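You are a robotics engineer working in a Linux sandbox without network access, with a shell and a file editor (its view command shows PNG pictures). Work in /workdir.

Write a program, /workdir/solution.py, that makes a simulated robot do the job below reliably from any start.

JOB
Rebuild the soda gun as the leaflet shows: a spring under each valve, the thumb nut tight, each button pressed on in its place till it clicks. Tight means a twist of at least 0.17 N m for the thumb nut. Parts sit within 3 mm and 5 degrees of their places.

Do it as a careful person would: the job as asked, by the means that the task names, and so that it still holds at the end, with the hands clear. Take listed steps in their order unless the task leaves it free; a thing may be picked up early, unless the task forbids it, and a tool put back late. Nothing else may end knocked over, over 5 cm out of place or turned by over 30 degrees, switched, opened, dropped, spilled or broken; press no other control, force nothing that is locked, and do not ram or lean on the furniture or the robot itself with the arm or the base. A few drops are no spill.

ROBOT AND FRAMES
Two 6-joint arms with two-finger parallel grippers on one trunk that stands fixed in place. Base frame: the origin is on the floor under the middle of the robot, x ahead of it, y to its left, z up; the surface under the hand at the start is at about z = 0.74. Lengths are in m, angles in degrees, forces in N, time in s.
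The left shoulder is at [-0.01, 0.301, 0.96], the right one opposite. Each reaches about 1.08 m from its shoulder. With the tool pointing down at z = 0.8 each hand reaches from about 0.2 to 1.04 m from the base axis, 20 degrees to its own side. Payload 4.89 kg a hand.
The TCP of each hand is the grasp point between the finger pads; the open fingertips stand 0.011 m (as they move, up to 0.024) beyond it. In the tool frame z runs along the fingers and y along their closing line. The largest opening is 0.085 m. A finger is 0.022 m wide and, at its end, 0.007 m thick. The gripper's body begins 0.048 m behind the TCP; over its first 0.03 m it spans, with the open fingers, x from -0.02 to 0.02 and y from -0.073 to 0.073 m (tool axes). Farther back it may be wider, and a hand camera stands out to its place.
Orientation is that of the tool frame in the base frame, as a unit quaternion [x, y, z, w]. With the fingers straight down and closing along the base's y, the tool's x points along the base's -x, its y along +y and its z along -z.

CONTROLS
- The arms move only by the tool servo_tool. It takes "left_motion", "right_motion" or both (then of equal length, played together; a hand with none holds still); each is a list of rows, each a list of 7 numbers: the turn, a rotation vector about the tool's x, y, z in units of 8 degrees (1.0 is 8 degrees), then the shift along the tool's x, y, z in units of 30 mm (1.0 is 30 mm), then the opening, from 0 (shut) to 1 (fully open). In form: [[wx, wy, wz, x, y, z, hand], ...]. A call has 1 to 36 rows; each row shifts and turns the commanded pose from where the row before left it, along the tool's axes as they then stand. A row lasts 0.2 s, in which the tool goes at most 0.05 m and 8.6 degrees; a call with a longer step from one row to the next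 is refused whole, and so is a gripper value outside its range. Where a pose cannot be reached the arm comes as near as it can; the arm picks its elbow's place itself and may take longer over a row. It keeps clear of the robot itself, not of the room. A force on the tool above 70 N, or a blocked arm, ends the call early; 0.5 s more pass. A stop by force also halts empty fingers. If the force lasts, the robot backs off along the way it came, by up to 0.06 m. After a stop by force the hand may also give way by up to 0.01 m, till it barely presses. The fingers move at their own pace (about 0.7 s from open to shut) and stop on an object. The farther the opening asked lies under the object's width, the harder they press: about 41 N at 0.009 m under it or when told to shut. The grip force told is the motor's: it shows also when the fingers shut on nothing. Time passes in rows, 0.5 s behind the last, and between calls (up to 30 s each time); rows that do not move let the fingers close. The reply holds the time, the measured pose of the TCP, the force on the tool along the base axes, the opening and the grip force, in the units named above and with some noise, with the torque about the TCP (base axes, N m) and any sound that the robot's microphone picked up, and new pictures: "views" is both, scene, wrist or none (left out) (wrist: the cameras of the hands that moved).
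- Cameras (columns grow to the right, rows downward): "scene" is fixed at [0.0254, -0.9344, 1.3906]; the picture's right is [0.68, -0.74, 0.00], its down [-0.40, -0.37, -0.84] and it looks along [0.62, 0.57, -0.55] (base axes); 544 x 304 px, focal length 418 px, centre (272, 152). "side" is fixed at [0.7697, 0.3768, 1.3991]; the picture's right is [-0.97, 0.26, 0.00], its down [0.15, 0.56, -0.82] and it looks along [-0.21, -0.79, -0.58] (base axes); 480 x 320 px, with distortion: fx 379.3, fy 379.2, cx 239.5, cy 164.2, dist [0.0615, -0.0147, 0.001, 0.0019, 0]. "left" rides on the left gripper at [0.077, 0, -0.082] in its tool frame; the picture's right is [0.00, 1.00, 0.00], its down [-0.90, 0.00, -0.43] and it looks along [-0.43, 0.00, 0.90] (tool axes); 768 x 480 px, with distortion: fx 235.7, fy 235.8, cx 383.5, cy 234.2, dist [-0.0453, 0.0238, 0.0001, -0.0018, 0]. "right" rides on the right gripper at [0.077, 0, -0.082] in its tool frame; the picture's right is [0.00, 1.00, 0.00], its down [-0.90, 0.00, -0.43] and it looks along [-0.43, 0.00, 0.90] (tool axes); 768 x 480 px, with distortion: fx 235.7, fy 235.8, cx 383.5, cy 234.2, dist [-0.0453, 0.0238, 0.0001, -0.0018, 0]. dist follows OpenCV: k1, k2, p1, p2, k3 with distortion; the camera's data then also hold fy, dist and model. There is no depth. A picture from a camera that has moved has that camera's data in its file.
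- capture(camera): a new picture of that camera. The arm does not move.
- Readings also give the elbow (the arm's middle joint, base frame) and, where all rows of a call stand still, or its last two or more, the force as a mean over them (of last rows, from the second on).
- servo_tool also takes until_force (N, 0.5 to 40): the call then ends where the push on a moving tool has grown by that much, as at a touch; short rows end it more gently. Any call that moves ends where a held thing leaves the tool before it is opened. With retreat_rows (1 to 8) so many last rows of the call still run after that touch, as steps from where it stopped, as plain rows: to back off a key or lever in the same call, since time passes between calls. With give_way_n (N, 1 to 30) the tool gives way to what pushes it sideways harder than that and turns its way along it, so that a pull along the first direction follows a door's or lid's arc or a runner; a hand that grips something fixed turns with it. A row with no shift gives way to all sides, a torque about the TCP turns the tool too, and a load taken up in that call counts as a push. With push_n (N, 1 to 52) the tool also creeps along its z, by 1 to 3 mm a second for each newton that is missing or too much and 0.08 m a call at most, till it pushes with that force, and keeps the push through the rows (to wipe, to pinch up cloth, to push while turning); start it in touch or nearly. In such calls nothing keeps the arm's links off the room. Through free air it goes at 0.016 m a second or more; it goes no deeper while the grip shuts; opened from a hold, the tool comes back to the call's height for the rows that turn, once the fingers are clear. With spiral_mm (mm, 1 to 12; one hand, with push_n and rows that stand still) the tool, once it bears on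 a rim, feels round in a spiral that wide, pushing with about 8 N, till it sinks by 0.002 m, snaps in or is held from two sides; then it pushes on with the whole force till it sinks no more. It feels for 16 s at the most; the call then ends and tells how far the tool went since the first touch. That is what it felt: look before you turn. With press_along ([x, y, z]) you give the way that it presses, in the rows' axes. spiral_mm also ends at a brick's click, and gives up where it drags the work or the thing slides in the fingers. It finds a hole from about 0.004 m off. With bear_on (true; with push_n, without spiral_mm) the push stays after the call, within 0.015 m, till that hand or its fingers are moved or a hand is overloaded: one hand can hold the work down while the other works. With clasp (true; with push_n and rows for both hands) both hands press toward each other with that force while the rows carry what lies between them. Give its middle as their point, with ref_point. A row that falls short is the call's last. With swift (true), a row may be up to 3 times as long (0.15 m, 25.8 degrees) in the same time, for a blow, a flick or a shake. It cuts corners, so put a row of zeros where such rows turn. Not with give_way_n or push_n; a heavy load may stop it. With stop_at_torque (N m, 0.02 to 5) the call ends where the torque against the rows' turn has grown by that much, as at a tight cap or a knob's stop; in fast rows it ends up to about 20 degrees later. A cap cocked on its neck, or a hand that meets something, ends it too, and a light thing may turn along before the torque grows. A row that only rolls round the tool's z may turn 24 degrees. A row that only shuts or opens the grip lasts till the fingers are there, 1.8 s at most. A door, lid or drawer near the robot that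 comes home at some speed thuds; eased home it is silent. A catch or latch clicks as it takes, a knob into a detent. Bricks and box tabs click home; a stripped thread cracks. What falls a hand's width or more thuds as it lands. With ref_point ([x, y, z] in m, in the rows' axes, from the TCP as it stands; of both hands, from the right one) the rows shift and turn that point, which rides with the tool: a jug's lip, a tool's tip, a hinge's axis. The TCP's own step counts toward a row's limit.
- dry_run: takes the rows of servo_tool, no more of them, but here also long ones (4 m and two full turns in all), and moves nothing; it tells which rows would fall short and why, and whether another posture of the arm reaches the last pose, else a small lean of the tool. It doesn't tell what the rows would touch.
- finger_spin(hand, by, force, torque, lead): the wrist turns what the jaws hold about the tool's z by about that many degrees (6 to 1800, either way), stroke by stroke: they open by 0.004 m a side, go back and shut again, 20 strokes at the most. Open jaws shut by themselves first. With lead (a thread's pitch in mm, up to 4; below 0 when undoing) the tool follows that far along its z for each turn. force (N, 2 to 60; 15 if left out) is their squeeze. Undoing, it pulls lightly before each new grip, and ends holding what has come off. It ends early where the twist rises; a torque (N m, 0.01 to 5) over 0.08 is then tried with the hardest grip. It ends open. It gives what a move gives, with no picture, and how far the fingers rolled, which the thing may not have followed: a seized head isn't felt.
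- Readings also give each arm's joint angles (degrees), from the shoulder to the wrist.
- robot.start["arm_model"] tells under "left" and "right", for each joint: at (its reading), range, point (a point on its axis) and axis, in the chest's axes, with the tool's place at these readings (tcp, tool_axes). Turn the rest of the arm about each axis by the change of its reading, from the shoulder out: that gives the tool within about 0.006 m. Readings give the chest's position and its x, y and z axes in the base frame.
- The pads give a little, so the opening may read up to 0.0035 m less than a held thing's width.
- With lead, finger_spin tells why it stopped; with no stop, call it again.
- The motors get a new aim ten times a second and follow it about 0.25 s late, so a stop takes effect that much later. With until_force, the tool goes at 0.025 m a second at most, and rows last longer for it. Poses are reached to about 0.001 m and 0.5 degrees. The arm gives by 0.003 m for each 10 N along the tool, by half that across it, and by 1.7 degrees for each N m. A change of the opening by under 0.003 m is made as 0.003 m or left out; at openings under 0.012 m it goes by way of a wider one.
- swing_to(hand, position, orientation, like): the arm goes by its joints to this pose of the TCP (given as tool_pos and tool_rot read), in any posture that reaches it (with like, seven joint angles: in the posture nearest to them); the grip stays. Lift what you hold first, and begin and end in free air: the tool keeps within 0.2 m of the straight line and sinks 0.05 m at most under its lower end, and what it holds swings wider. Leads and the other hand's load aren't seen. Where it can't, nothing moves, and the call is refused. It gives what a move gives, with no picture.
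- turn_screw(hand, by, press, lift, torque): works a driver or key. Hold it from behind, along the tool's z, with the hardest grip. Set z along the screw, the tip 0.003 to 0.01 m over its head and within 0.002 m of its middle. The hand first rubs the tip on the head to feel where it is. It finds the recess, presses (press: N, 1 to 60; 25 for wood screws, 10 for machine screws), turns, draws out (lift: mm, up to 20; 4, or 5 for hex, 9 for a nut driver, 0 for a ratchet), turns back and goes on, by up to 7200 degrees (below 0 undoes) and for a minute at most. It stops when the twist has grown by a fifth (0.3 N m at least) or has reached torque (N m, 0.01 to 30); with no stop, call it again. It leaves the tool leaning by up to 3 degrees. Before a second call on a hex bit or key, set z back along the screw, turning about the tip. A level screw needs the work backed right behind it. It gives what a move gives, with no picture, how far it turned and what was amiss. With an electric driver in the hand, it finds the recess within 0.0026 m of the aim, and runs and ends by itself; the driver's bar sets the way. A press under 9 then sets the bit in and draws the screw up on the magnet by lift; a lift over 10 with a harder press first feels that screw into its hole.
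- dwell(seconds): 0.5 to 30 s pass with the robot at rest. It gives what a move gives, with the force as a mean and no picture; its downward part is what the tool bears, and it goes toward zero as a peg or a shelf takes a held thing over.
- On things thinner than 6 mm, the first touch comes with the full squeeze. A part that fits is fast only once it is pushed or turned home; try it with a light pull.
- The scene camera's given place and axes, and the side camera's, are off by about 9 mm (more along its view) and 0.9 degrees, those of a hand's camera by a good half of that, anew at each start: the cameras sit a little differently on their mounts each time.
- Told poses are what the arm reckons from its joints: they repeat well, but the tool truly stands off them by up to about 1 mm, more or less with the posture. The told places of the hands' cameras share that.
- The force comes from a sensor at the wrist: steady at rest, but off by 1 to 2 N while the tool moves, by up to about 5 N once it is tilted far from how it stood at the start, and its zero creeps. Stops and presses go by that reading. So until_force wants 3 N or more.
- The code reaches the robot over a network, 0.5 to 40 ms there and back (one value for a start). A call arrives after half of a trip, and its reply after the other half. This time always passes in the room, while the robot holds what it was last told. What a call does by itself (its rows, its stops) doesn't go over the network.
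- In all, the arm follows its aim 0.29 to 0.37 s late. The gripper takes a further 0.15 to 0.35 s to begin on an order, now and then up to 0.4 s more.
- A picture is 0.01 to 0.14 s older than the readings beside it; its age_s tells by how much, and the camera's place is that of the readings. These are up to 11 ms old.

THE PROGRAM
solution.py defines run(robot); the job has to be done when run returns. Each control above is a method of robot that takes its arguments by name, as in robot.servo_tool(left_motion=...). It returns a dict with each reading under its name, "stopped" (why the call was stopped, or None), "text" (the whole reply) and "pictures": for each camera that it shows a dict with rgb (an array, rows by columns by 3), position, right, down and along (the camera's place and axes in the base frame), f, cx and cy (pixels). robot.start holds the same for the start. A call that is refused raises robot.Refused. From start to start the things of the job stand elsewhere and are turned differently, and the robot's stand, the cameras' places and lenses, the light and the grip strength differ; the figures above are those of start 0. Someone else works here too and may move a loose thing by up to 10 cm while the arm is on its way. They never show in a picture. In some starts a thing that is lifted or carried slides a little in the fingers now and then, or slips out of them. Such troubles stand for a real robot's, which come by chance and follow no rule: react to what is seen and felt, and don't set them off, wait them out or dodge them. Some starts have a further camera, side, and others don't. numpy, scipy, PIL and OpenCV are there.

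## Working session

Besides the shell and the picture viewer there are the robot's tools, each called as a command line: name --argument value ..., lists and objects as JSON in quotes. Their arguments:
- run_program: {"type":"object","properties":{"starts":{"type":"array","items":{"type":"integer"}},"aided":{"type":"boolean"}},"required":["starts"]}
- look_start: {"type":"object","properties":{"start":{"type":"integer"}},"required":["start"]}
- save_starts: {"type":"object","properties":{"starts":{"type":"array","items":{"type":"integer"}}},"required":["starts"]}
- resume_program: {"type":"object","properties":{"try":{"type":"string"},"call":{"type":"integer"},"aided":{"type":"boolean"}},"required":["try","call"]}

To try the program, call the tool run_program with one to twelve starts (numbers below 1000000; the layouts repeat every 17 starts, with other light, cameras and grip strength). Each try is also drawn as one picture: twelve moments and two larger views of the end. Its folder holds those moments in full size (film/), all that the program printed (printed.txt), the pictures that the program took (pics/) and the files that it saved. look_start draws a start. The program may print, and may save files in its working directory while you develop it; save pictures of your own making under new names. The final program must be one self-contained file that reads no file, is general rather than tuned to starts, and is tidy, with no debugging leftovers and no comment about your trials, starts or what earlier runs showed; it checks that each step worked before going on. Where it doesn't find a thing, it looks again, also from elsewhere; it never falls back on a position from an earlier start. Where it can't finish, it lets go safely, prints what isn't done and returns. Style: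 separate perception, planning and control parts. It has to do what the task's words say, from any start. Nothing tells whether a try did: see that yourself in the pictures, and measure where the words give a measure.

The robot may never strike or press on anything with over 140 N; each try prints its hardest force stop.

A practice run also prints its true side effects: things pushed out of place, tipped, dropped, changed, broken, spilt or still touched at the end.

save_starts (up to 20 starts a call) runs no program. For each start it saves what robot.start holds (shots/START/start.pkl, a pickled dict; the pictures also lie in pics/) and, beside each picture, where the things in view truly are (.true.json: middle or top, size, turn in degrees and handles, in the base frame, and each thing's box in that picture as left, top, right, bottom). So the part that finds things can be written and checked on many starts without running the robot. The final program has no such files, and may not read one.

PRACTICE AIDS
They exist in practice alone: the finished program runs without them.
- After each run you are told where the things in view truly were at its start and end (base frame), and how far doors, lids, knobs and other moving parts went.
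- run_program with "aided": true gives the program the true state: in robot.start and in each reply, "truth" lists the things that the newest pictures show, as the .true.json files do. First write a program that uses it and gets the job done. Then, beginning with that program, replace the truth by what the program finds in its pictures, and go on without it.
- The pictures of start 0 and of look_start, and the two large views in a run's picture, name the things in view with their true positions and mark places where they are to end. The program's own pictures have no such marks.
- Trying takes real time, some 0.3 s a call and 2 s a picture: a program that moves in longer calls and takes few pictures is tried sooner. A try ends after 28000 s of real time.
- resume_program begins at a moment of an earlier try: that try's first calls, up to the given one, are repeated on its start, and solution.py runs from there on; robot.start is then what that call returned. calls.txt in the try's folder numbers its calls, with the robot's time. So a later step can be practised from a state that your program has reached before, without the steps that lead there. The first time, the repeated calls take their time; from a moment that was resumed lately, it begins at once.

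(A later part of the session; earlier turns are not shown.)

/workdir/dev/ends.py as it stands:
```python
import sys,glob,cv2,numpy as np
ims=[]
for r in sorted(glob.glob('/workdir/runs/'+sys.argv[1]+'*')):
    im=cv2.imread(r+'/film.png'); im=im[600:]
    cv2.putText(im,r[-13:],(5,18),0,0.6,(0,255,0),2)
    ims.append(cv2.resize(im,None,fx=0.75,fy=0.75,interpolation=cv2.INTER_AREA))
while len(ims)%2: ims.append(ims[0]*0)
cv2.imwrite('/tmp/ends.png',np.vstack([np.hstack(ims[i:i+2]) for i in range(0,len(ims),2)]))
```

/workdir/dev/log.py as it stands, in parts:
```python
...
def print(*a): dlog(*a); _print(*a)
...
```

run_program --starts '[8505,8506,8507,8508,8509,8510,8511,8512,8513,8514,8515,8516]'

```text
start 8505: the program ran to its end; ended at 771 s after 308 calls; force stops 0; side effects: none; picture: runs/036_start8505/film.png
truly, at the start (base frame, m): valve spring middle [0.715, -0.115, 0.748], turned 137.0 degrees; valve spool middle [0.5, -0.267, 0.754], turned -75.0 degrees; valve spring middle [0.495, -0.169, 0.748], turned -39.0 degrees; valve spool middle [0.795, -0.491, 0.754], turned -174.0 degrees; valve spring middle [0.659, -0.036, 0.748], turned -133.0 degrees; valve spool middle [0.706, -0.386, 0.754], turned -110.0 degrees; valve spring middle [0.669, -0.481, 0.748], turned 97.0 degrees; valve spool middle [0.88, -0.185, 0.754], turned 175.0 degrees; valve spring middle [0.695, -0.422, 0.748], turned 59.0 degrees; valve spool middle [0.583, -0.374, 0.754], turned -104.0 degrees; valve spring middle [0.565, -0.136, 0.748], turned 131.0 degrees; valve spool middle [0.544, -0.503, 0.754], turned -51.0 degrees; button plate middle [0.835, -0.105, 0.756], turned -9.0 degrees; thumb nut middle [0.839, -0.526, 0.748], turned -138.0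 degrees; white push button middle [0.881, -0.421, 0.747], turned -108.0 degrees; yellow push button middle [0.862, -0.263, 0.747], turned -24.0 degrees
truly, at the end (base frame, m): valve spring middle [0.776, -0.193, 0.805], turned 77.0 degrees; valve spool middle [0.804, -0.244, 0.827], turned -74.0 degrees; valve spring middle [0.804, -0.244, 0.805], turned -59.0 degrees; valve spool middle [0.776, -0.218, 0.827], turned -174.0 degrees; valve spring middle [0.775, -0.218, 0.805], turned -145.0 degrees; valve spool middle [0.776, -0.244, 0.827], turned -70.0 degrees; valve spring middle [0.804, -0.192, 0.805], turned 109.0 degrees; valve spool middle [0.776, -0.193, 0.827], turned -145.0 degrees; valve spring middle [0.776, -0.245, 0.805], turned 57.0 degrees; valve spool middle [0.804, -0.192, 0.827], turned -103.0 degrees; valve spring middle [0.804, -0.218, 0.805], turned 62.0 degrees; valve spool middle [0.804, -0.219, 0.827], turned -55.0 degrees; button plate middle [0.79, -0.234, 0.828], turned -90.0 degrees; thumb nut middle [0.79, -0.279, 0.839], turned -161.0 degrees; white push button middle [0.804, -0.192, 0.838], turned -156.0 degrees; yellow push button middle [0.804, -0.218, 0.838], turned -95.0 degrees

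start 8506: the program ran to its end; ended at 920 s after 367 calls; force stops 0; side effects: none; picture: runs/036_start8506/film.png
truly, at the start (base frame, m): valve spring middle [0.626, -0.167, 0.748], turned 143.0 degrees; valve spool middle [0.967, -0.053, 0.754], turned 2.0 degrees; valve spring middle [0.903, -0.138, 0.748], turned 38.0 degrees; valve spool middle [1.038, -0.045, 0.754], turned -31.0 degrees; valve spring middle [0.735, -0.035, 0.748], turned 88.0 degrees; valve spool middle [0.932, -0.302, 0.754], turned 32.0 degrees; valve spring middle [0.922, -0.047, 0.748], turned -48.0 degrees; valve spool middle [0.769, -0.014, 0.754], turned 51.0 degrees; valve spring middle [0.738, -0.237, 0.756], turned -43.0 degrees; valve spool middle [0.644, -0.379, 0.754], turned 68.0 degrees; valve spring middle [0.673, -0.423, 0.748], turned 112.0 degrees; valve spool middle [0.846, -0.592, 0.754], turned -45.0 degrees; button plate middle [0.836, -0.079, 0.756], turned 5.0 degrees; thumb nut middle [0.578, -0.443, 0.748], turned -136.0 degrees; white push button middle [0.764, -0.372, 0.747], turned -22.0 degrees; yellow push button middle [0.786, -0.17, 0.747], turned -15.0 degrees
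truly, at the end (base frame, m): valve spring middle [0.854, -0.193, 0.805], turned 127.0 degrees; valve spool middle [0.854, -0.245, 0.827], turned 2.0 degrees; valve spring middle [0.826, -0.194, 0.805], turned 41.0 degrees; valve spool middle [0.854, -0.219, 0.827], turned -36.0 degrees; valve spring middle [0.826, -0.219, 0.805], turned 117.0 degrees; valve spool middle [0.826, -0.219, 0.827], turned 1.0 degrees; valve spring middle [0.854, -0.245, 0.805], turned -37.0 degrees; valve spool middle [0.826, -0.245, 0.827], turned 51.0 degrees; valve spring middle [0.826, -0.246, 0.805], turned -49.0 degrees; valve spool middle [0.826, -0.194, 0.827], turned 69.0 degrees; valve spring middle [0.854, -0.219, 0.805], turned 82.0 degrees; valve spool middle [0.854, -0.193, 0.827], turned -45.0 degrees; button plate middle [0.84, -0.235, 0.828], turned -90.0 degrees; thumb nut middle [0.84, -0.28, 0.839], turned -171.0 degrees; white push button middle [0.854, -0.193, 0.838], turned -81.0 degrees; yellow push button middle [0.854, -0.219, 0.838], turned -75.0 degrees

start 8507: the program ran to its end; ended at 978 s after 393 calls; force stops 0; side effects: none; picture: runs/036_start8507/film.png
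truly, at the start (base frame, m): valve spring middle [0.766, -0.297, 0.748], turned 84.0 degrees; valve spool middle [0.761, -0.115, 0.754], turned -75.0 degrees; valve spool middle [0.623, -0.483, 0.754], turned 143.0 degrees; valve spring middle [0.593, -0.085, 0.748], turned 125.0 degrees; valve spool middle [0.73, -0.011, 0.754], turned 84.0 degrees; valve spool middle [0.801, -0.655, 0.754], turned -13.0 degrees; valve spring middle [0.694, -0.49, 0.748], turned 176.0 degrees; valve spool middle [0.646, -0.567, 0.754], turned 7.0 degrees; button plate middle [0.866, -0.052, 0.756], turned -24.0 degrees; thumb nut middle [0.82, -0.537, 0.748], turned 60.0 degrees; white push button middle [0.581, -0.12, 0.747], turned 40.0 degrees; yellow push button middle [0.925, -0.433, 0.747], turned -161.0 degrees; red push button middle [0.735, -0.452, 0.747], turned -111.0 degrees; blue push button middle [0.932, -0.563, 0.747], turned 177.0 degrees; green push button middle [0.86, -0.488, 0.747], turned -62.0 degrees; orange push button middle [0.605, -0.57, 0.747], turned -130.0 degrees
truly, at the end (base frame, m): valve spring middle [0.855, -0.192, 0.805], turned 166.0 degrees; valve spool middle [0.855, -0.193, 0.827], turned -75.0 degrees; valve spool middle [0.855, -0.219, 0.827], turned 151.0 degrees; valve spring middle [0.855, -0.245, 0.805], turned 136.0 degrees; valve spool middle [0.827, -0.219, 0.827], turned 84.0 degrees; valve spool middle [0.827, -0.245, 0.827], turned -13.0 degrees; valve spring middle [0.855, -0.219, 0.805], turned 168.0 degrees; valve spool middle [0.855, -0.244, 0.827], turned 36.0 degrees; button plate middle [0.841, -0.234, 0.828], turned -90.0 degrees; thumb nut middle [0.84, -0.279, 0.839], turned 31.0 degrees; white push button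 middle [0.855, -0.192, 0.838], turned 39.0 degrees; yellow push button middle [0.855, -0.218, 0.838], turned 169.0 degrees; red push button middle [0.855, -0.244, 0.838], turned -111.0 degrees; blue push button middle [0.827, -0.192, 0.838], turned 176.0 degrees; green push button middle [0.826, -0.218, 0.839], turned -63.0 degrees; orange push button middle [0.826, -0.244, 0.839], turned -127.0 degrees

start 8508: the program ran to its end; ended at 798 s after 316 calls; force stops 0; side effects: none; picture: runs/036_start8508/film.png
truly, at the start (base frame, m): valve spring middle [0.714, -0.181, 0.748], turned -105.0 degrees; valve spool middle [0.875, -0.131, 0.754], turned -113.0 degrees; valve spring middle [0.717, -0.078, 0.748], turned -59.0 degrees; valve spool middle [0.895, -0.184, 0.754], turned 72.0 degrees; valve spring middle [0.689, -0.393, 0.748], turned 107.0 degrees; valve spool middle [0.554, -0.143, 0.754], turned 31.0 degrees; valve spring middle [0.622, -0.007, 0.748], turned -44.0 degrees; valve spool middle [0.535, -0.358, 0.754], turned -19.0 degrees; valve spring middle [0.54, -0.315, 0.748], turned 153.0 degrees; valve spool middle [0.518, -0.27, 0.754], turned 163.0 degrees; valve spring middle [0.589, 0.014, 0.748], turned 73.0 degrees; valve spool middle [0.647, -0.394, 0.754], turned -146.0 degrees; button plate middle [0.782, -0.01, 0.756], turned 13.0 degrees; thumb nut middle [0.753, -0.534, 0.748], turned -170.0 degrees; white push button middle [0.826, -0.413, 0.747], turned -73.0 degrees; yellow push button middle [0.861, -0.273, 0.747], turned -51.0 degrees
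truly, at the end (base frame, m): valve spring middle [0.804, -0.142, 0.805], turned 162.0 degrees; valve spool middle [0.776, -0.194, 0.827], turned -73.0 degrees; valve spring middle [0.775, -0.168, 0.805], turned -53.0 degrees; valve spool middle [0.776, -0.168, 0.827], turned 72.0 degrees; valve spring middle [0.804, -0.194, 0.805], turned 101.0 degrees; valve spool middle [0.804, -0.168, 0.827], turned 31.0 degrees; valve spring middle [0.776, -0.195, 0.805], turned -49.0 degrees; valve spool middle [0.804, -0.194, 0.827], turned -19.0 degrees; valve spring middle [0.775, -0.143, 0.805], turned 160.0 degrees; valve spool middle [0.776, -0.143, 0.827], turned 163.0 degrees; valve spring middle [0.804, -0.169, 0.805], turned 79.0 degrees; valve spool middle [0.804, -0.142, 0.827], turned -146.0 degrees; button plate middle [0.79, -0.184, 0.828], turned -90.0 degrees; thumb nut middle [0.79, -0.23, 0.839], turned 159.0 degrees; white push button middle [0.804, -0.143, 0.838], turned -72.0 degrees; yellow push button middle [0.804, -0.169, 0.838], turned -142.0 degrees

start 8509: the program ran to its end; ended at 799 s after 309 calls; force stops 0; side effects: none; picture: runs/036_start8509/film.png
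truly, at the start (base frame, m): valve spring middle [0.546, -0.11, 0.748], turned -144.0 degrees; valve spool middle [0.444, -0.315, 0.754], turned 63.0 degrees; valve spring middle [0.767, -0.221, 0.748], turned 124.0 degrees; valve spool middle [0.812, -0.259, 0.754], turned 51.0 degrees; valve spring middle [0.833, -0.546, 0.748], turned 74.0 degrees; valve spool middle [0.479, -0.304, 0.754], turned -27.0 degrees; valve spring middle [0.667, -0.39, 0.748], turned 108.0 degrees; valve spool middle [0.557, -0.158, 0.754], turned -69.0 degrees; valve spring middle [0.534, -0.552, 0.748], turned 168.0 degrees; valve spool middle [0.677, -0.231, 0.754], turned 167.0 degrees; valve spring middle [0.685, -0.553, 0.748], turned -32.0 degrees; valve spool middle [0.662, -0.346, 0.754], turned 57.0 degrees; button plate middle [0.722, -0.142, 0.756], turned 26.0 degrees; thumb nut middle [0.7, -0.651, 0.748], turned -72.0 degrees; white push button middle [0.833, -0.337, 0.747], turned 72.0 degrees; yellow push button middle [0.462, -0.363, 0.747], turned -46.0 degrees
truly, at the end (base frame, m): valve spring middle [0.755, -0.319, 0.805], turned -134.0 degrees; valve spool middle [0.754, -0.345, 0.827], turned 62.0 degrees; valve spring middle [0.727, -0.293, 0.805], turned 131.0 degrees; valve spring middle [0.727, -0.319, 0.805], turned 76.0 degrees; valve spool middle [0.755, -0.319, 0.827], turned -27.0 degrees; valve spring middle [0.754, -0.293, 0.805], turned 166.0 degrees; valve spool middle [0.754, -0.293, 0.827], turned -68.0 degrees; valve spring middle [0.754, -0.345, 0.805], turned 157.0 degrees; valve spool middle [0.726, -0.319, 0.827], turned 167.0 degrees; valve spring middle [0.727, -0.345, 0.805], turned 1.0 degrees; valve spool middle [0.727, -0.345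, 0.827], turned 127.0 degrees; button plate middle [0.74, -0.334, 0.828], turned -90.0 degrees; thumb nut middle [0.74, -0.38, 0.839], turned -100.0 degrees; white push button middle [0.754, -0.292, 0.838], turned 132.0 degrees; yellow push button middle [0.754, -0.318, 0.838], turned -46.0 degrees; red push button middle [0.754, -0.344, 0.838], turned -170.0 degrees

start 8510: the program ran to its end; ended at 916 s after 358 calls; force stops 0; side effects: none; picture: runs/036_start8510/film.png
truly, at the start (base frame, m): valve spring middle [0.376, -0.291, 0.748], turned -29.0 degrees; valve spool middle [0.775, -0.221, 0.754], turned -87.0 degrees; valve spring middle [0.773, -0.092, 0.748], turned 101.0 degrees; valve spool middle [0.624, -0.381, 0.754], turned 60.0 degrees; valve spring middle [0.511, -0.496, 0.748], turned 113.0 degrees; valve spool middle [0.536, -0.447, 0.754], turned -156.0 degrees; valve spring middle [0.533, -0.054, 0.748], turned -95.0 degrees; valve spool middle [0.781, -0.054, 0.754], turned 52.0 degrees; valve spring middle [0.412, -0.227, 0.748], turned 112.0 degrees; valve spool middle [0.748, -0.252, 0.754], turned 58.0 degrees; valve spring middle [0.456, -0.367, 0.748], turned 31.0 degrees; valve spool middle [0.543, -0.573, 0.754], turned -27.0 degrees; button plate middle [0.683, -0.125, 0.756], turned 29.0 degrees; thumb nut middle [0.78, -0.516, 0.748], turned -31.0 degrees; white push button middle [0.61, -0.637, 0.747], turned 6.0 degrees; yellow push button middle [0.609, -0.27, 0.747], turned 69.0 degrees
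truly, at the end (base frame, m): valve spring middle [0.704, -0.295, 0.805], turned -29.0 degrees; valve spool middle [0.676, -0.269, 0.827], turned -57.0 degrees; valve spring middle [0.676, -0.269, 0.805], turned 111.0 degrees; valve spool middle [0.704, -0.243, 0.827], turned 140.0 degrees; valve spring middle [0.704, -0.269, 0.805], turned 101.0 degrees; valve spool middle [0.704, -0.295, 0.827], turned -156.0 degrees; valve spring middle [0.704, -0.243, 0.805], turned -105.0 degrees; valve spool middle [0.676, -0.243, 0.827], turned 51.0 degrees; valve spring middle [0.676, -0.243, 0.805], turned 102.0 degrees; valve spring middle [0.676, -0.295, 0.805], turned 52.0 degrees; valve spool middle [0.704, -0.269, 0.827], turned -27.0 degrees; button plate middle [0.69, -0.284, 0.828], turned -90.0 degrees; thumb nut middle [0.69, -0.33, 0.839], turned -63.0 degrees; white push button middle [0.704, -0.243, 0.838], turned 7.0 degrees; yellow push button middle [0.704, -0.269, 0.838], turned -12.0 degrees; red push button middle [0.704, -0.295, 0.838], turned -36.0 degrees

start 8511: the program ran to its end; ended at 813 s after 327 calls; force stops 0; side effects: none; picture: runs/036_start8511/film.png
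truly, at the start (base frame, m): valve spring middle [0.623, 0.039, 0.748], turned 117.0 degrees; valve spool middle [0.514, -0.369, 0.754], turned -29.0 degrees; valve spring middle [0.429, -0.249, 0.748], turned 159.0 degrees; valve spool middle [0.503, -0.14, 0.754], turned -111.0 degrees; valve spring middle [0.48, -0.029, 0.748], turned 64.0 degrees; valve spool middle [0.663, -0.285, 0.754], turned 163.0 degrees; valve spring middle [0.667, 0.001, 0.748], turned -9.0 degrees; valve spool middle [0.561, 0.012, 0.754], turned 62.0 degrees; valve spring middle [0.511, -0.336, 0.748], turned -118.0 degrees; valve spool middle [0.655, -0.323, 0.754], turned 4.0 degrees; valve spring middle [0.662, -0.175, 0.748], turned 119.0 degrees; valve spool middle [0.645, -0.51, 0.754], turned -8.0 degrees; button plate middle [0.766, 0.008, 0.756], turned -21.0 degrees; thumb nut middle [0.621, -0.434, 0.748], turned -6.0 degrees; white push button middle [0.833, -0.256, 0.747], turned 173.0 degrees; yellow push button middle [0.597, -0.348, 0.747], turned -57.0 degrees
truly, at the end (base frame, m): valve spring middle [0.754, -0.143, 0.805], turned 106.0 degrees; valve spool middle [0.754, -0.194, 0.827], turned -29.0 degrees; valve spring middle [0.726, -0.142, 0.805], turned 161.0 degrees; valve spool middle [0.754, -0.168, 0.827], turned -111.0 degrees; valve spring middle [0.726, -0.169, 0.805], turned 75.0 degrees; valve spool middle [0.726, -0.168, 0.827], turned -138.0 degrees; valve spring middle [0.726, -0.194, 0.805], turned 36.0 degrees; valve spool middle [0.726, -0.142, 0.827], turned 61.0 degrees; valve spring middle [0.754, -0.194, 0.805], turned -106.0 degrees; valve spool middle [0.726, -0.194, 0.827], turned -35.0 degrees; valve spring middle [0.754, -0.168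, 0.805], turned 46.0 degrees; valve spool middle [0.754, -0.142, 0.827], turned -8.0 degrees; button plate middle [0.74, -0.184, 0.828], turned -90.0 degrees; thumb nut middle [0.74, -0.23, 0.839], turned -79.0 degrees; white push button middle [0.754, -0.142, 0.838], turned 132.0 degrees; yellow push button middle [0.754, -0.168, 0.838], turned -58.0 degrees

start 8512: the program ran to its end; ended at 1014 s after 406 calls; force stops 0; side effects: none; picture: runs/036_start8512/film.png
truly, at the start (base frame, m): valve spring middle [0.513, -0.081, 0.748], turned -96.0 degrees; valve spool middle [0.864, -0.11, 0.754], turned 68.0 degrees; valve spring middle [0.554, -0.088, 0.748], turned -109.0 degrees; valve spool middle [0.804, -0.067, 0.754], turned 73.0 degrees; valve spring middle [0.512, -0.395, 0.748], turned 44.0 degrees; valve spool middle [0.711, -0.311, 0.754], turned 40.0 degrees; valve spring middle [0.507, -0.33, 0.748], turned 116.0 degrees; valve spool middle [0.851, -0.247, 0.754], turned 13.0 degrees; valve spring middle [0.67, -0.36, 0.748], turned -102.0 degrees; valve spool middle [0.858, -0.212, 0.754], turned 157.0 degrees; valve spring middle [0.786, -0.417, 0.748], turned -81.0 degrees; valve spool middle [0.737, -0.071, 0.754], turned 38.0 degrees; button plate middle [0.767, -0.009, 0.756], turned 7.0 degrees; thumb nut middle [0.718, -0.429, 0.748], turned 59.0 degrees; white push button middle [0.614, -0.517, 0.747], turned -138.0 degrees; yellow push button middle [0.715, -0.229, 0.747], turned -133.0 degrees
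truly, at the end (base frame, m): valve spring middle [0.804, -0.143, 0.805], turned -93.0 degrees; valve spool middle [0.776, -0.143, 0.827], turned 98.0 degrees; valve spring middle [0.804, -0.169, 0.805], turned -110.0 degrees; valve spool middle [0.776, -0.195, 0.827], turned 73.0 degrees; valve spring middle [0.804, -0.195, 0.805], turned 46.0 degrees; valve spool middle [0.804, -0.195, 0.827], turned 100.0 degrees; valve spring middle [0.776, -0.143, 0.805], turned 105.0 degrees; valve spool middle [0.804, -0.143, 0.827], turned -66.0 degrees; valve spring middle [0.776, -0.195, 0.805], turned -97.0 degrees; valve spool middle [0.776, -0.169, 0.827], turned 76.0 degrees; valve spring middle [0.776, -0.169, 0.805], turned -66.0 degrees; valve spool middle [0.804, -0.169, 0.827], turned 38.0 degrees; button plate middle [0.79, -0.184, 0.828], turned -90.0 degrees; thumb nut middle [0.79, -0.23, 0.839], turned 26.0 degrees; white push button middle [0.804, -0.143, 0.838], turned -139.0 degrees; yellow push button middle [0.804, -0.169, 0.838], turned -43.0 degrees

start 8513: the program ran to its end; ended at 996 s after 402 calls; force stops 0; side effects: none; picture: runs/036_start8513/film.png
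truly, at the start (base frame, m): valve spring middle [0.619, -0.269, 0.748], turned 104.0 degrees; valve spool middle [0.793, -0.098, 0.754], turned -134.0 degrees; valve spring middle [0.68, -0.584, 0.748], turned -176.0 degrees; valve spool middle [0.97, -0.448, 0.754], turned 100.0 degrees; valve spring middle [0.78, -0.574, 0.748], turned -48.0 degrees; valve spool middle [0.731, -0.513, 0.754], turned -40.0 degrees; valve spring middle [0.811, -0.149, 0.748], turned 9.0 degrees; valve spool middle [0.773, -0.492, 0.754], turned -156.0 degrees; valve spring middle [0.821, -0.485, 0.748], turned -154.0 degrees; valve spool middle [0.764, -0.685, 0.754], turned -52.0 degrees; valve spring middle [0.814, -0.31, 0.748], turned -13.0 degrees; valve spool middle [0.974, -0.396, 0.754], turned -84.0 degrees; button plate middle [0.896, -0.182, 0.756], turned 7.0 degrees; thumb nut middle [0.867, -0.579, 0.748], turned -108.0 degrees; white push button middle [0.972, -0.252, 0.747], turned -150.0 degrees; yellow push button middle [0.969, -0.362, 0.747], turned 134.0 degrees
truly, at the end (base frame, m): valve spring middle [0.904, -0.345, 0.805], turned 105.0 degrees; valve spool middle [0.876, -0.345, 0.827], turned -135.0 degrees; valve spring middle [0.905, -0.319, 0.805], turned -167.0 degrees; valve spool middle [0.876, -0.319, 0.827], turned 160.0 degrees; valve spring middle [0.904, -0.293, 0.805], turned -47.0 degrees; valve spool middle [0.904, -0.345, 0.827], turned -40.0 degrees; valve spring middle [0.876, -0.293, 0.805], turned -18.0 degrees; valve spool middle [0.904, -0.319, 0.827], turned -156.0 degrees; valve spring middle [0.876, -0.32, 0.805], turned -75.0 degrees; valve spool middle [0.904, -0.293, 0.827], turned -53.0 degrees; valve spring middle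 [0.876, -0.345, 0.805], turned -64.0 degrees; valve spool middle [0.876, -0.293, 0.827], turned 8.0 degrees; button plate middle [0.89, -0.334, 0.828], turned -90.0 degrees; thumb nut middle [0.89, -0.38, 0.839], turned -145.0 degrees; white push button middle [0.904, -0.293, 0.838], turned -156.0 degrees; yellow push button middle [0.904, -0.319, 0.839], turned 64.0 degrees

start 8514: the program ran to its end; ended at 1131 s after 445 calls; force stops 0; side effects: none; picture: runs/036_start8514/film.png
truly, at the start (base frame, m): valve spring middle [0.434, -0.373, 0.748], turned 29.0 degrees; valve spool middle [0.611, -0.473, 0.754], turned -35.0 degrees; valve spring middle [0.571, -0.501, 0.748], turned -130.0 degrees; valve spool middle [0.861, -0.155, 0.754], turned -71.0 degrees; valve spring middle [0.578, -0.637, 0.748], turned 124.0 degrees; valve spool middle [0.885, -0.19, 0.754], turned -72.0 degrees; valve spring middle [0.466, -0.438, 0.748], turned 156.0 degrees; valve spool middle [0.467, -0.209, 0.754], turned 53.0 degrees; valve spring middle [0.834, -0.315, 0.748], turned -131.0 degrees; valve spool middle [0.66, -0.494, 0.754], turned 54.0 degrees; valve spring middle [0.526, -0.273, 0.748], turned 77.0 degrees; valve spool middle [0.615, -0.145, 0.754], turned 121.0 degrees; button plate middle [0.73, -0.172, 0.756], turned -20.0 degrees; thumb nut middle [0.571, -0.547, 0.748], turned 14.0 degrees; white push button middle [0.667, -0.277, 0.747], turned -103.0 degrees; yellow push button middle [0.484, -0.245, 0.747], turned -45.0 degrees
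truly, at the end (base frame, m): valve spring middle [0.754, -0.345, 0.805], turned 28.0 degrees; valve spool middle [0.754, -0.319, 0.827], turned -35.0 degrees; valve spring middle [0.726, -0.345, 0.805], turned -136.0 degrees; valve spool middle [0.726, -0.319, 0.827], turned -71.0 degrees; valve spring middle [0.726, -0.319, 0.805], turned 136.0 degrees; valve spool middle [0.726, -0.293, 0.827], turned -72.0 degrees; valve spring middle [0.754, -0.319, 0.805], turned 163.0 degrees; valve spool middle [0.754, -0.345, 0.827], turned 52.0 degrees; valve spring middle [0.726, -0.293, 0.805], turned -62.0 degrees; valve spool middle [0.754, -0.293, 0.827], turned 104.0 degrees; valve spring middle [0.754, -0.293, 0.805], turned -19.0 degrees; valve spool middle [0.726, -0.345, 0.827], turned 124.0 degrees; button plate middle [0.74, -0.334, 0.828], turned -90.0 degrees; thumb nut middle [0.74, -0.38, 0.839], turned -10.0 degrees; white push button middle [0.754, -0.293, 0.838], turned 65.0 degrees; yellow push button middle [0.754, -0.319, 0.838], turned -45.0 degrees

start 8515: the program ran to its end; ended at 929 s after 373 calls; force stops 0; side effects: none; picture: runs/036_start8515/film.png
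truly, at the start (base frame, m): valve spring middle [0.472, -0.157, 0.748], turned -68.0 degrees; valve spool middle [0.663, -0.173, 0.754], turned -8.0 degrees; valve spring middle [0.836, -0.009, 0.748], turned 127.0 degrees; valve spool middle [0.609, -0.405, 0.754], turned -160.0 degrees; valve spool middle [0.546, 0.022, 0.754], turned 44.0 degrees; valve spring middle [0.507, 0.013, 0.748], turned 53.0 degrees; valve spool middle [0.668, -0.353, 0.754], turned -38.0 degrees; valve spool middle [0.469, -0.106, 0.754], turned 123.0 degrees; valve spring middle [0.609, 0.003, 0.748], turned -31.0 degrees; valve spool middle [0.49, -0.314, 0.754], turned -83.0 degrees; button plate middle [0.713, -0.024, 0.756], turned -7.0 degrees; thumb nut middle [0.547, -0.381, 0.748], turned -96.0 degrees; white push button middle [0.559, -0.328, 0.747], turned -128.0 degrees; yellow push button middle [0.543, -0.495, 0.747], turned 154.0 degrees; red push button middle [0.83, -0.46, 0.747], turned 152.0 degrees; blue push button middle [0.447, -0.316, 0.747], turned -111.0 degrees
truly, at the end (base frame, m): valve spring middle [0.753, -0.194, 0.805], turned -75.0 degrees; valve spool middle [0.726, -0.169, 0.827], turned -78.0 degrees; valve spring middle [0.726, -0.143, 0.805], turned 133.0 degrees; valve spool middle [0.754, -0.142, 0.827], turned -160.0 degrees; valve spool middle [0.726, -0.143, 0.827], turned 29.0 degrees; valve spring middle [0.754, -0.168, 0.805], turned 45.0 degrees; valve spool middle [0.726, -0.194, 0.827], turned -108.0 degrees; valve spool middle [0.755, -0.169, 0.827], turned 123.0 degrees; valve spring middle [0.755, -0.142, 0.805], turned -45.0 degrees; valve spool middle [0.754, -0.194, 0.827], turned -83.0 degrees; button plate middle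 [0.74, -0.184, 0.828], turned -90.0 degrees; thumb nut middle [0.74, -0.229, 0.839], turned -128.0 degrees; white push button middle [0.755, -0.142, 0.838], turned -128.0 degrees; yellow push button middle [0.754, -0.168, 0.838], turned 154.0 degrees; red push button middle [0.754, -0.194, 0.838], turned -178.0 degrees; blue push button middle [0.727, -0.142, 0.838], turned -111.0 degrees

start 8516: the program ran to its end; ended at 1133 s after 466 calls; force stops 0; side effects: none; picture: runs/036_start8516/film.png
truly, at the start (base frame, m): valve spring middle [0.767, -0.114, 0.748], turned 86.0 degrees; valve spool middle [0.605, -0.146, 0.754], turned -93.0 degrees; valve spring middle [0.616, -0.001, 0.748], turned 16.0 degrees; valve spool middle [0.765, -0.154, 0.754], turned 18.0 degrees; valve spring middle [0.67, 0.012, 0.748], turned -129.0 degrees; valve spool middle [0.644, -0.369, 0.754], turned -62.0 degrees; valve spring middle [0.923, -0.206, 0.748], turned -101.0 degrees; valve spool middle [0.598, -0.265, 0.754], turned 171.0 degrees; valve spring middle [0.783, -0.27, 0.748], turned -139.0 degrees; valve spool middle [0.684, -0.316, 0.754], turned 176.0 degrees; valve spring middle [0.693, -0.441, 0.748], turned 43.0 degrees; valve spool middle [0.897, -0.081, 0.754], turned -85.0 degrees; button plate middle [0.818, -0.005, 0.756], turned 5.0 degrees; thumb nut middle [0.776, -0.441, 0.748], turned -143.0 degrees; white push button middle [0.915, -0.164, 0.747], turned -80.0 degrees; yellow push button middle [0.684, -0.384, 0.747], turned 32.0 degrees
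truly, at the end (base frame, m): valve spring middle [0.826, -0.143, 0.805], turned 55.0 degrees; valve spool middle [0.855, -0.143, 0.827], turned -94.0 degrees; valve spring middle [0.826, -0.169, 0.805], turned 18.0 degrees; valve spool middle [0.827, -0.142, 0.827], turned 97.0 degrees; valve spring middle [0.855, -0.143, 0.805], turned -149.0 degrees; valve spool middle [0.855, -0.168, 0.827], turned -61.0 degrees; valve spring middle [0.826, -0.195, 0.805], turned -3.0 degrees; valve spool middle [0.854, -0.194, 0.827], turned 171.0 degrees; valve spring middle [0.854, -0.168, 0.805], turned -42.0 degrees; valve spool middle [0.826, -0.195, 0.827], turned 174.0 degrees; valve spring middle [0.854, -0.195, 0.805], turned 53.0 degrees; valve spool middle [0.826, -0.169, 0.827], turned -85.0 degrees; button plate middle [0.84, -0.184, 0.828], turned -90.0 degrees; thumb nut middle [0.84, -0.229, 0.839], turned 167.0 degrees; white push button middle [0.855, -0.143, 0.838], turned -161.0 degrees; yellow push button middle [0.855, -0.169, 0.838], turned 31.0 degrees
```

```bash
cd /workdir; for r in runs/036_*; do echo "$r: printed=[$(cat $r/printed.txt)] pics=$(ls $r/pics | wc -l) $(ls $r | tr '\n' ' ')"; done; ls runs/036_start8509/film; ls runs/036_start8509/pics | tail -8; python3 dev/ends.py 036; python3 -c "
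import cv2; print(cv2.imread('/tmp/ends.png').shape, cv2.imread('/workdir/runs/036_start8509/film.png').shape, cv2.imread('/workdir/runs/036_start8509/film/'+sorted(__import__('os').listdir('/workdir/runs/036_start8509/film'))[-1]).shape)"
```

```text
runs/036_start8505: printed=[] pics=90 calls.txt film film.png pics printed.txt solution.py 
runs/036_start8506: printed=[] pics=122 calls.txt film film.png pics printed.txt solution.py 
runs/036_start8507: printed=[] pics=140 calls.txt film film.png pics printed.txt solution.py 
runs/036_start8508: printed=[] pics=98 calls.txt film film.png pics printed.txt solution.py 
runs/036_start8509: printed=[] pics=90 calls.txt film film.png pics printed.txt solution.py 
runs/036_start8510: printed=[] pics=132 calls.txt film film.png pics printed.txt solution.py 
runs/036_start8511: printed=[] pics=102 calls.txt film film.png pics printed.txt solution.py 
runs/036_start8512: printed=[] pics=160 calls.txt film film.png pics printed.txt solution.py 
runs/036_start8513: printed=[] pics=160 calls.txt film film.png pics printed.txt solution.py 
runs/036_start8514: printed=[] pics=180 calls.txt film film.png pics printed.txt solution.py 
runs/036_start8515: printed=[] pics=130 calls.txt film film.png pics printed.txt solution.py 
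runs/036_start8516: printed=[] pics=214 calls.txt film film.png pics printed.txt solution.py 
00_0s.png
01_28s.png
02_53s.png
03_109s.png
04_142s.png
05_181s.png
06_225s.png
07_282s.png
08_353s.png
09_543s.png
10_678s.png
11_799s.png
279_right.json
279_right.png
297_right.json
297_right.png
315_right.json
315_right.png
333_right.json
333_right.png
(1800, 1920, 3) (1000, 1280, 3) (400, 640, 3)
```

View /tmp/ends.png

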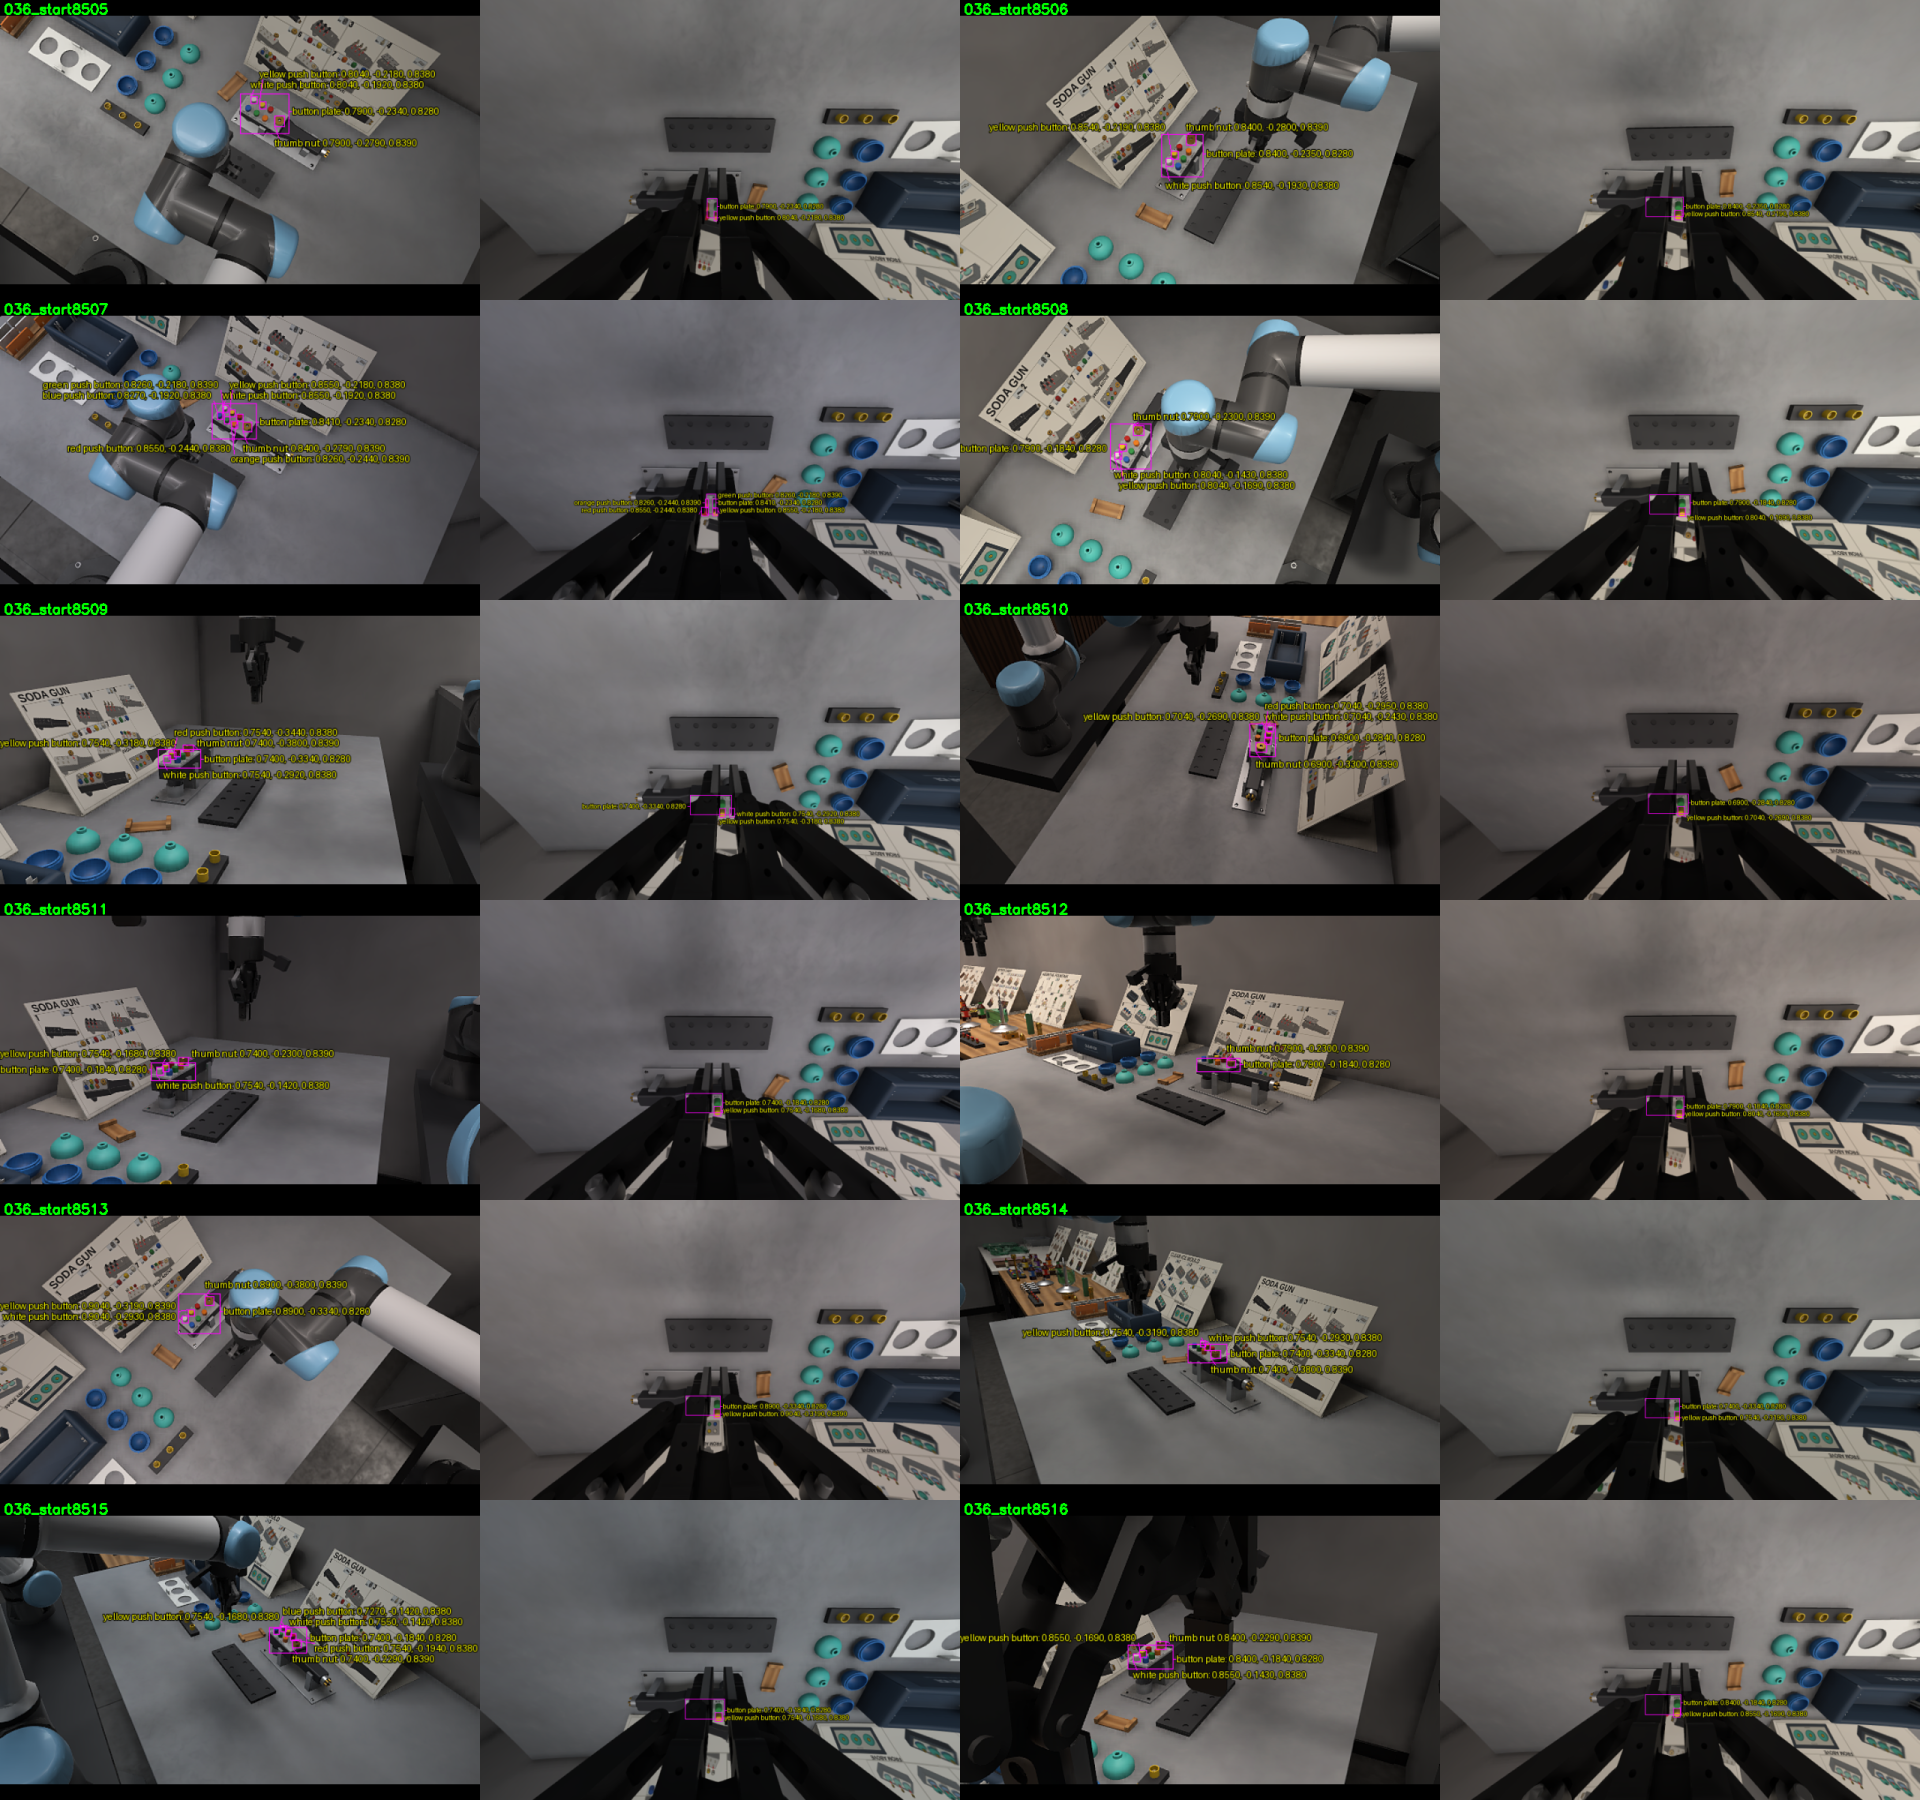

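```bash
cd /workdir; cat > dev/ends2.py <<'EOF'
import sys,glob,cv2,numpy as np
ims=[]
for r in sorted(glob.glob('/workdir/runs/'+sys.argv[1]+'*')):
    big=cv2.imread(r+'/film.png')[600:,:640].astype(int)
    m=(big[...,0]>180)&(big[...,2]>180)&(big[...,1]<90); ys,xs=np.nonzero(m); c=((xs.min()+xs.max())//2,(ys.min()+ys.max())//2)
    im=cv2.imread(sorted(glob.glob(r+'/film/*.png'))[-1])
    p=cv2.getRectSubPix(im,(96,76),(float(c[0]),float(c[1])))
    p=(255*(cv2.resize(p,None,fx=4.5,fy=4.5,interpolation=cv2.INTER_CUBIC)/255.)**0.7).astype(np.uint8)
    cv2.putText(p,r[-4:],(5,20),0,0.7,(0,255,0),2); ims.append(p)
while len(ims)%4: ims.append(ims[0]*0)
cv2.imwrite('/tmp/ends.png',np.vstack([np.hstack(ims[i:i+4]) for i in range(0,len(ims),4)]))
EOF
python3 dev/ends2.py 036; for r in runs/036_*; do echo $r; grep -v -E '^[0-9]+ [0-9.]+ s (servo_tool|capture|swing_to)$' $r/calls.txt | cut -c1-150 | awk '{$1="";$2="";$3="";print}' | sort | uniq -c; done; cat runs/036_start8509/pics/333_right.json | head -c 800
```

```text
runs/036_start8505
      3    finger_spin
runs/036_start8506
      3    finger_spin
runs/036_start8507
      3    finger_spin
runs/036_start8508
      3    finger_spin
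runs/036_start8509
      3    finger_spin
runs/036_start8510
      3    finger_spin
runs/036_start8511
      3    finger_spin
runs/036_start8512
      3    finger_spin
runs/036_start8513
      3    finger_spin
runs/036_start8514
      3    finger_spin
runs/036_start8515
      3    finger_spin
runs/036_start8516
      3    finger_spin
{"position": [0.8326, -0.403, 0.8818], "right": [1.0, -0.0044, -0.0009], "down": [-0.0036, -0.9045, 0.4266], "along": [-0.0028, -0.4266, -0.9044], "f": 235.7, "cx": 383.5, "cy": 234.2, "fy": 235.8, "dist": [-0.0453, 0.0238, 0.0001, -0.0018, 0], "model": "radial", "age_s": 0.031}
```

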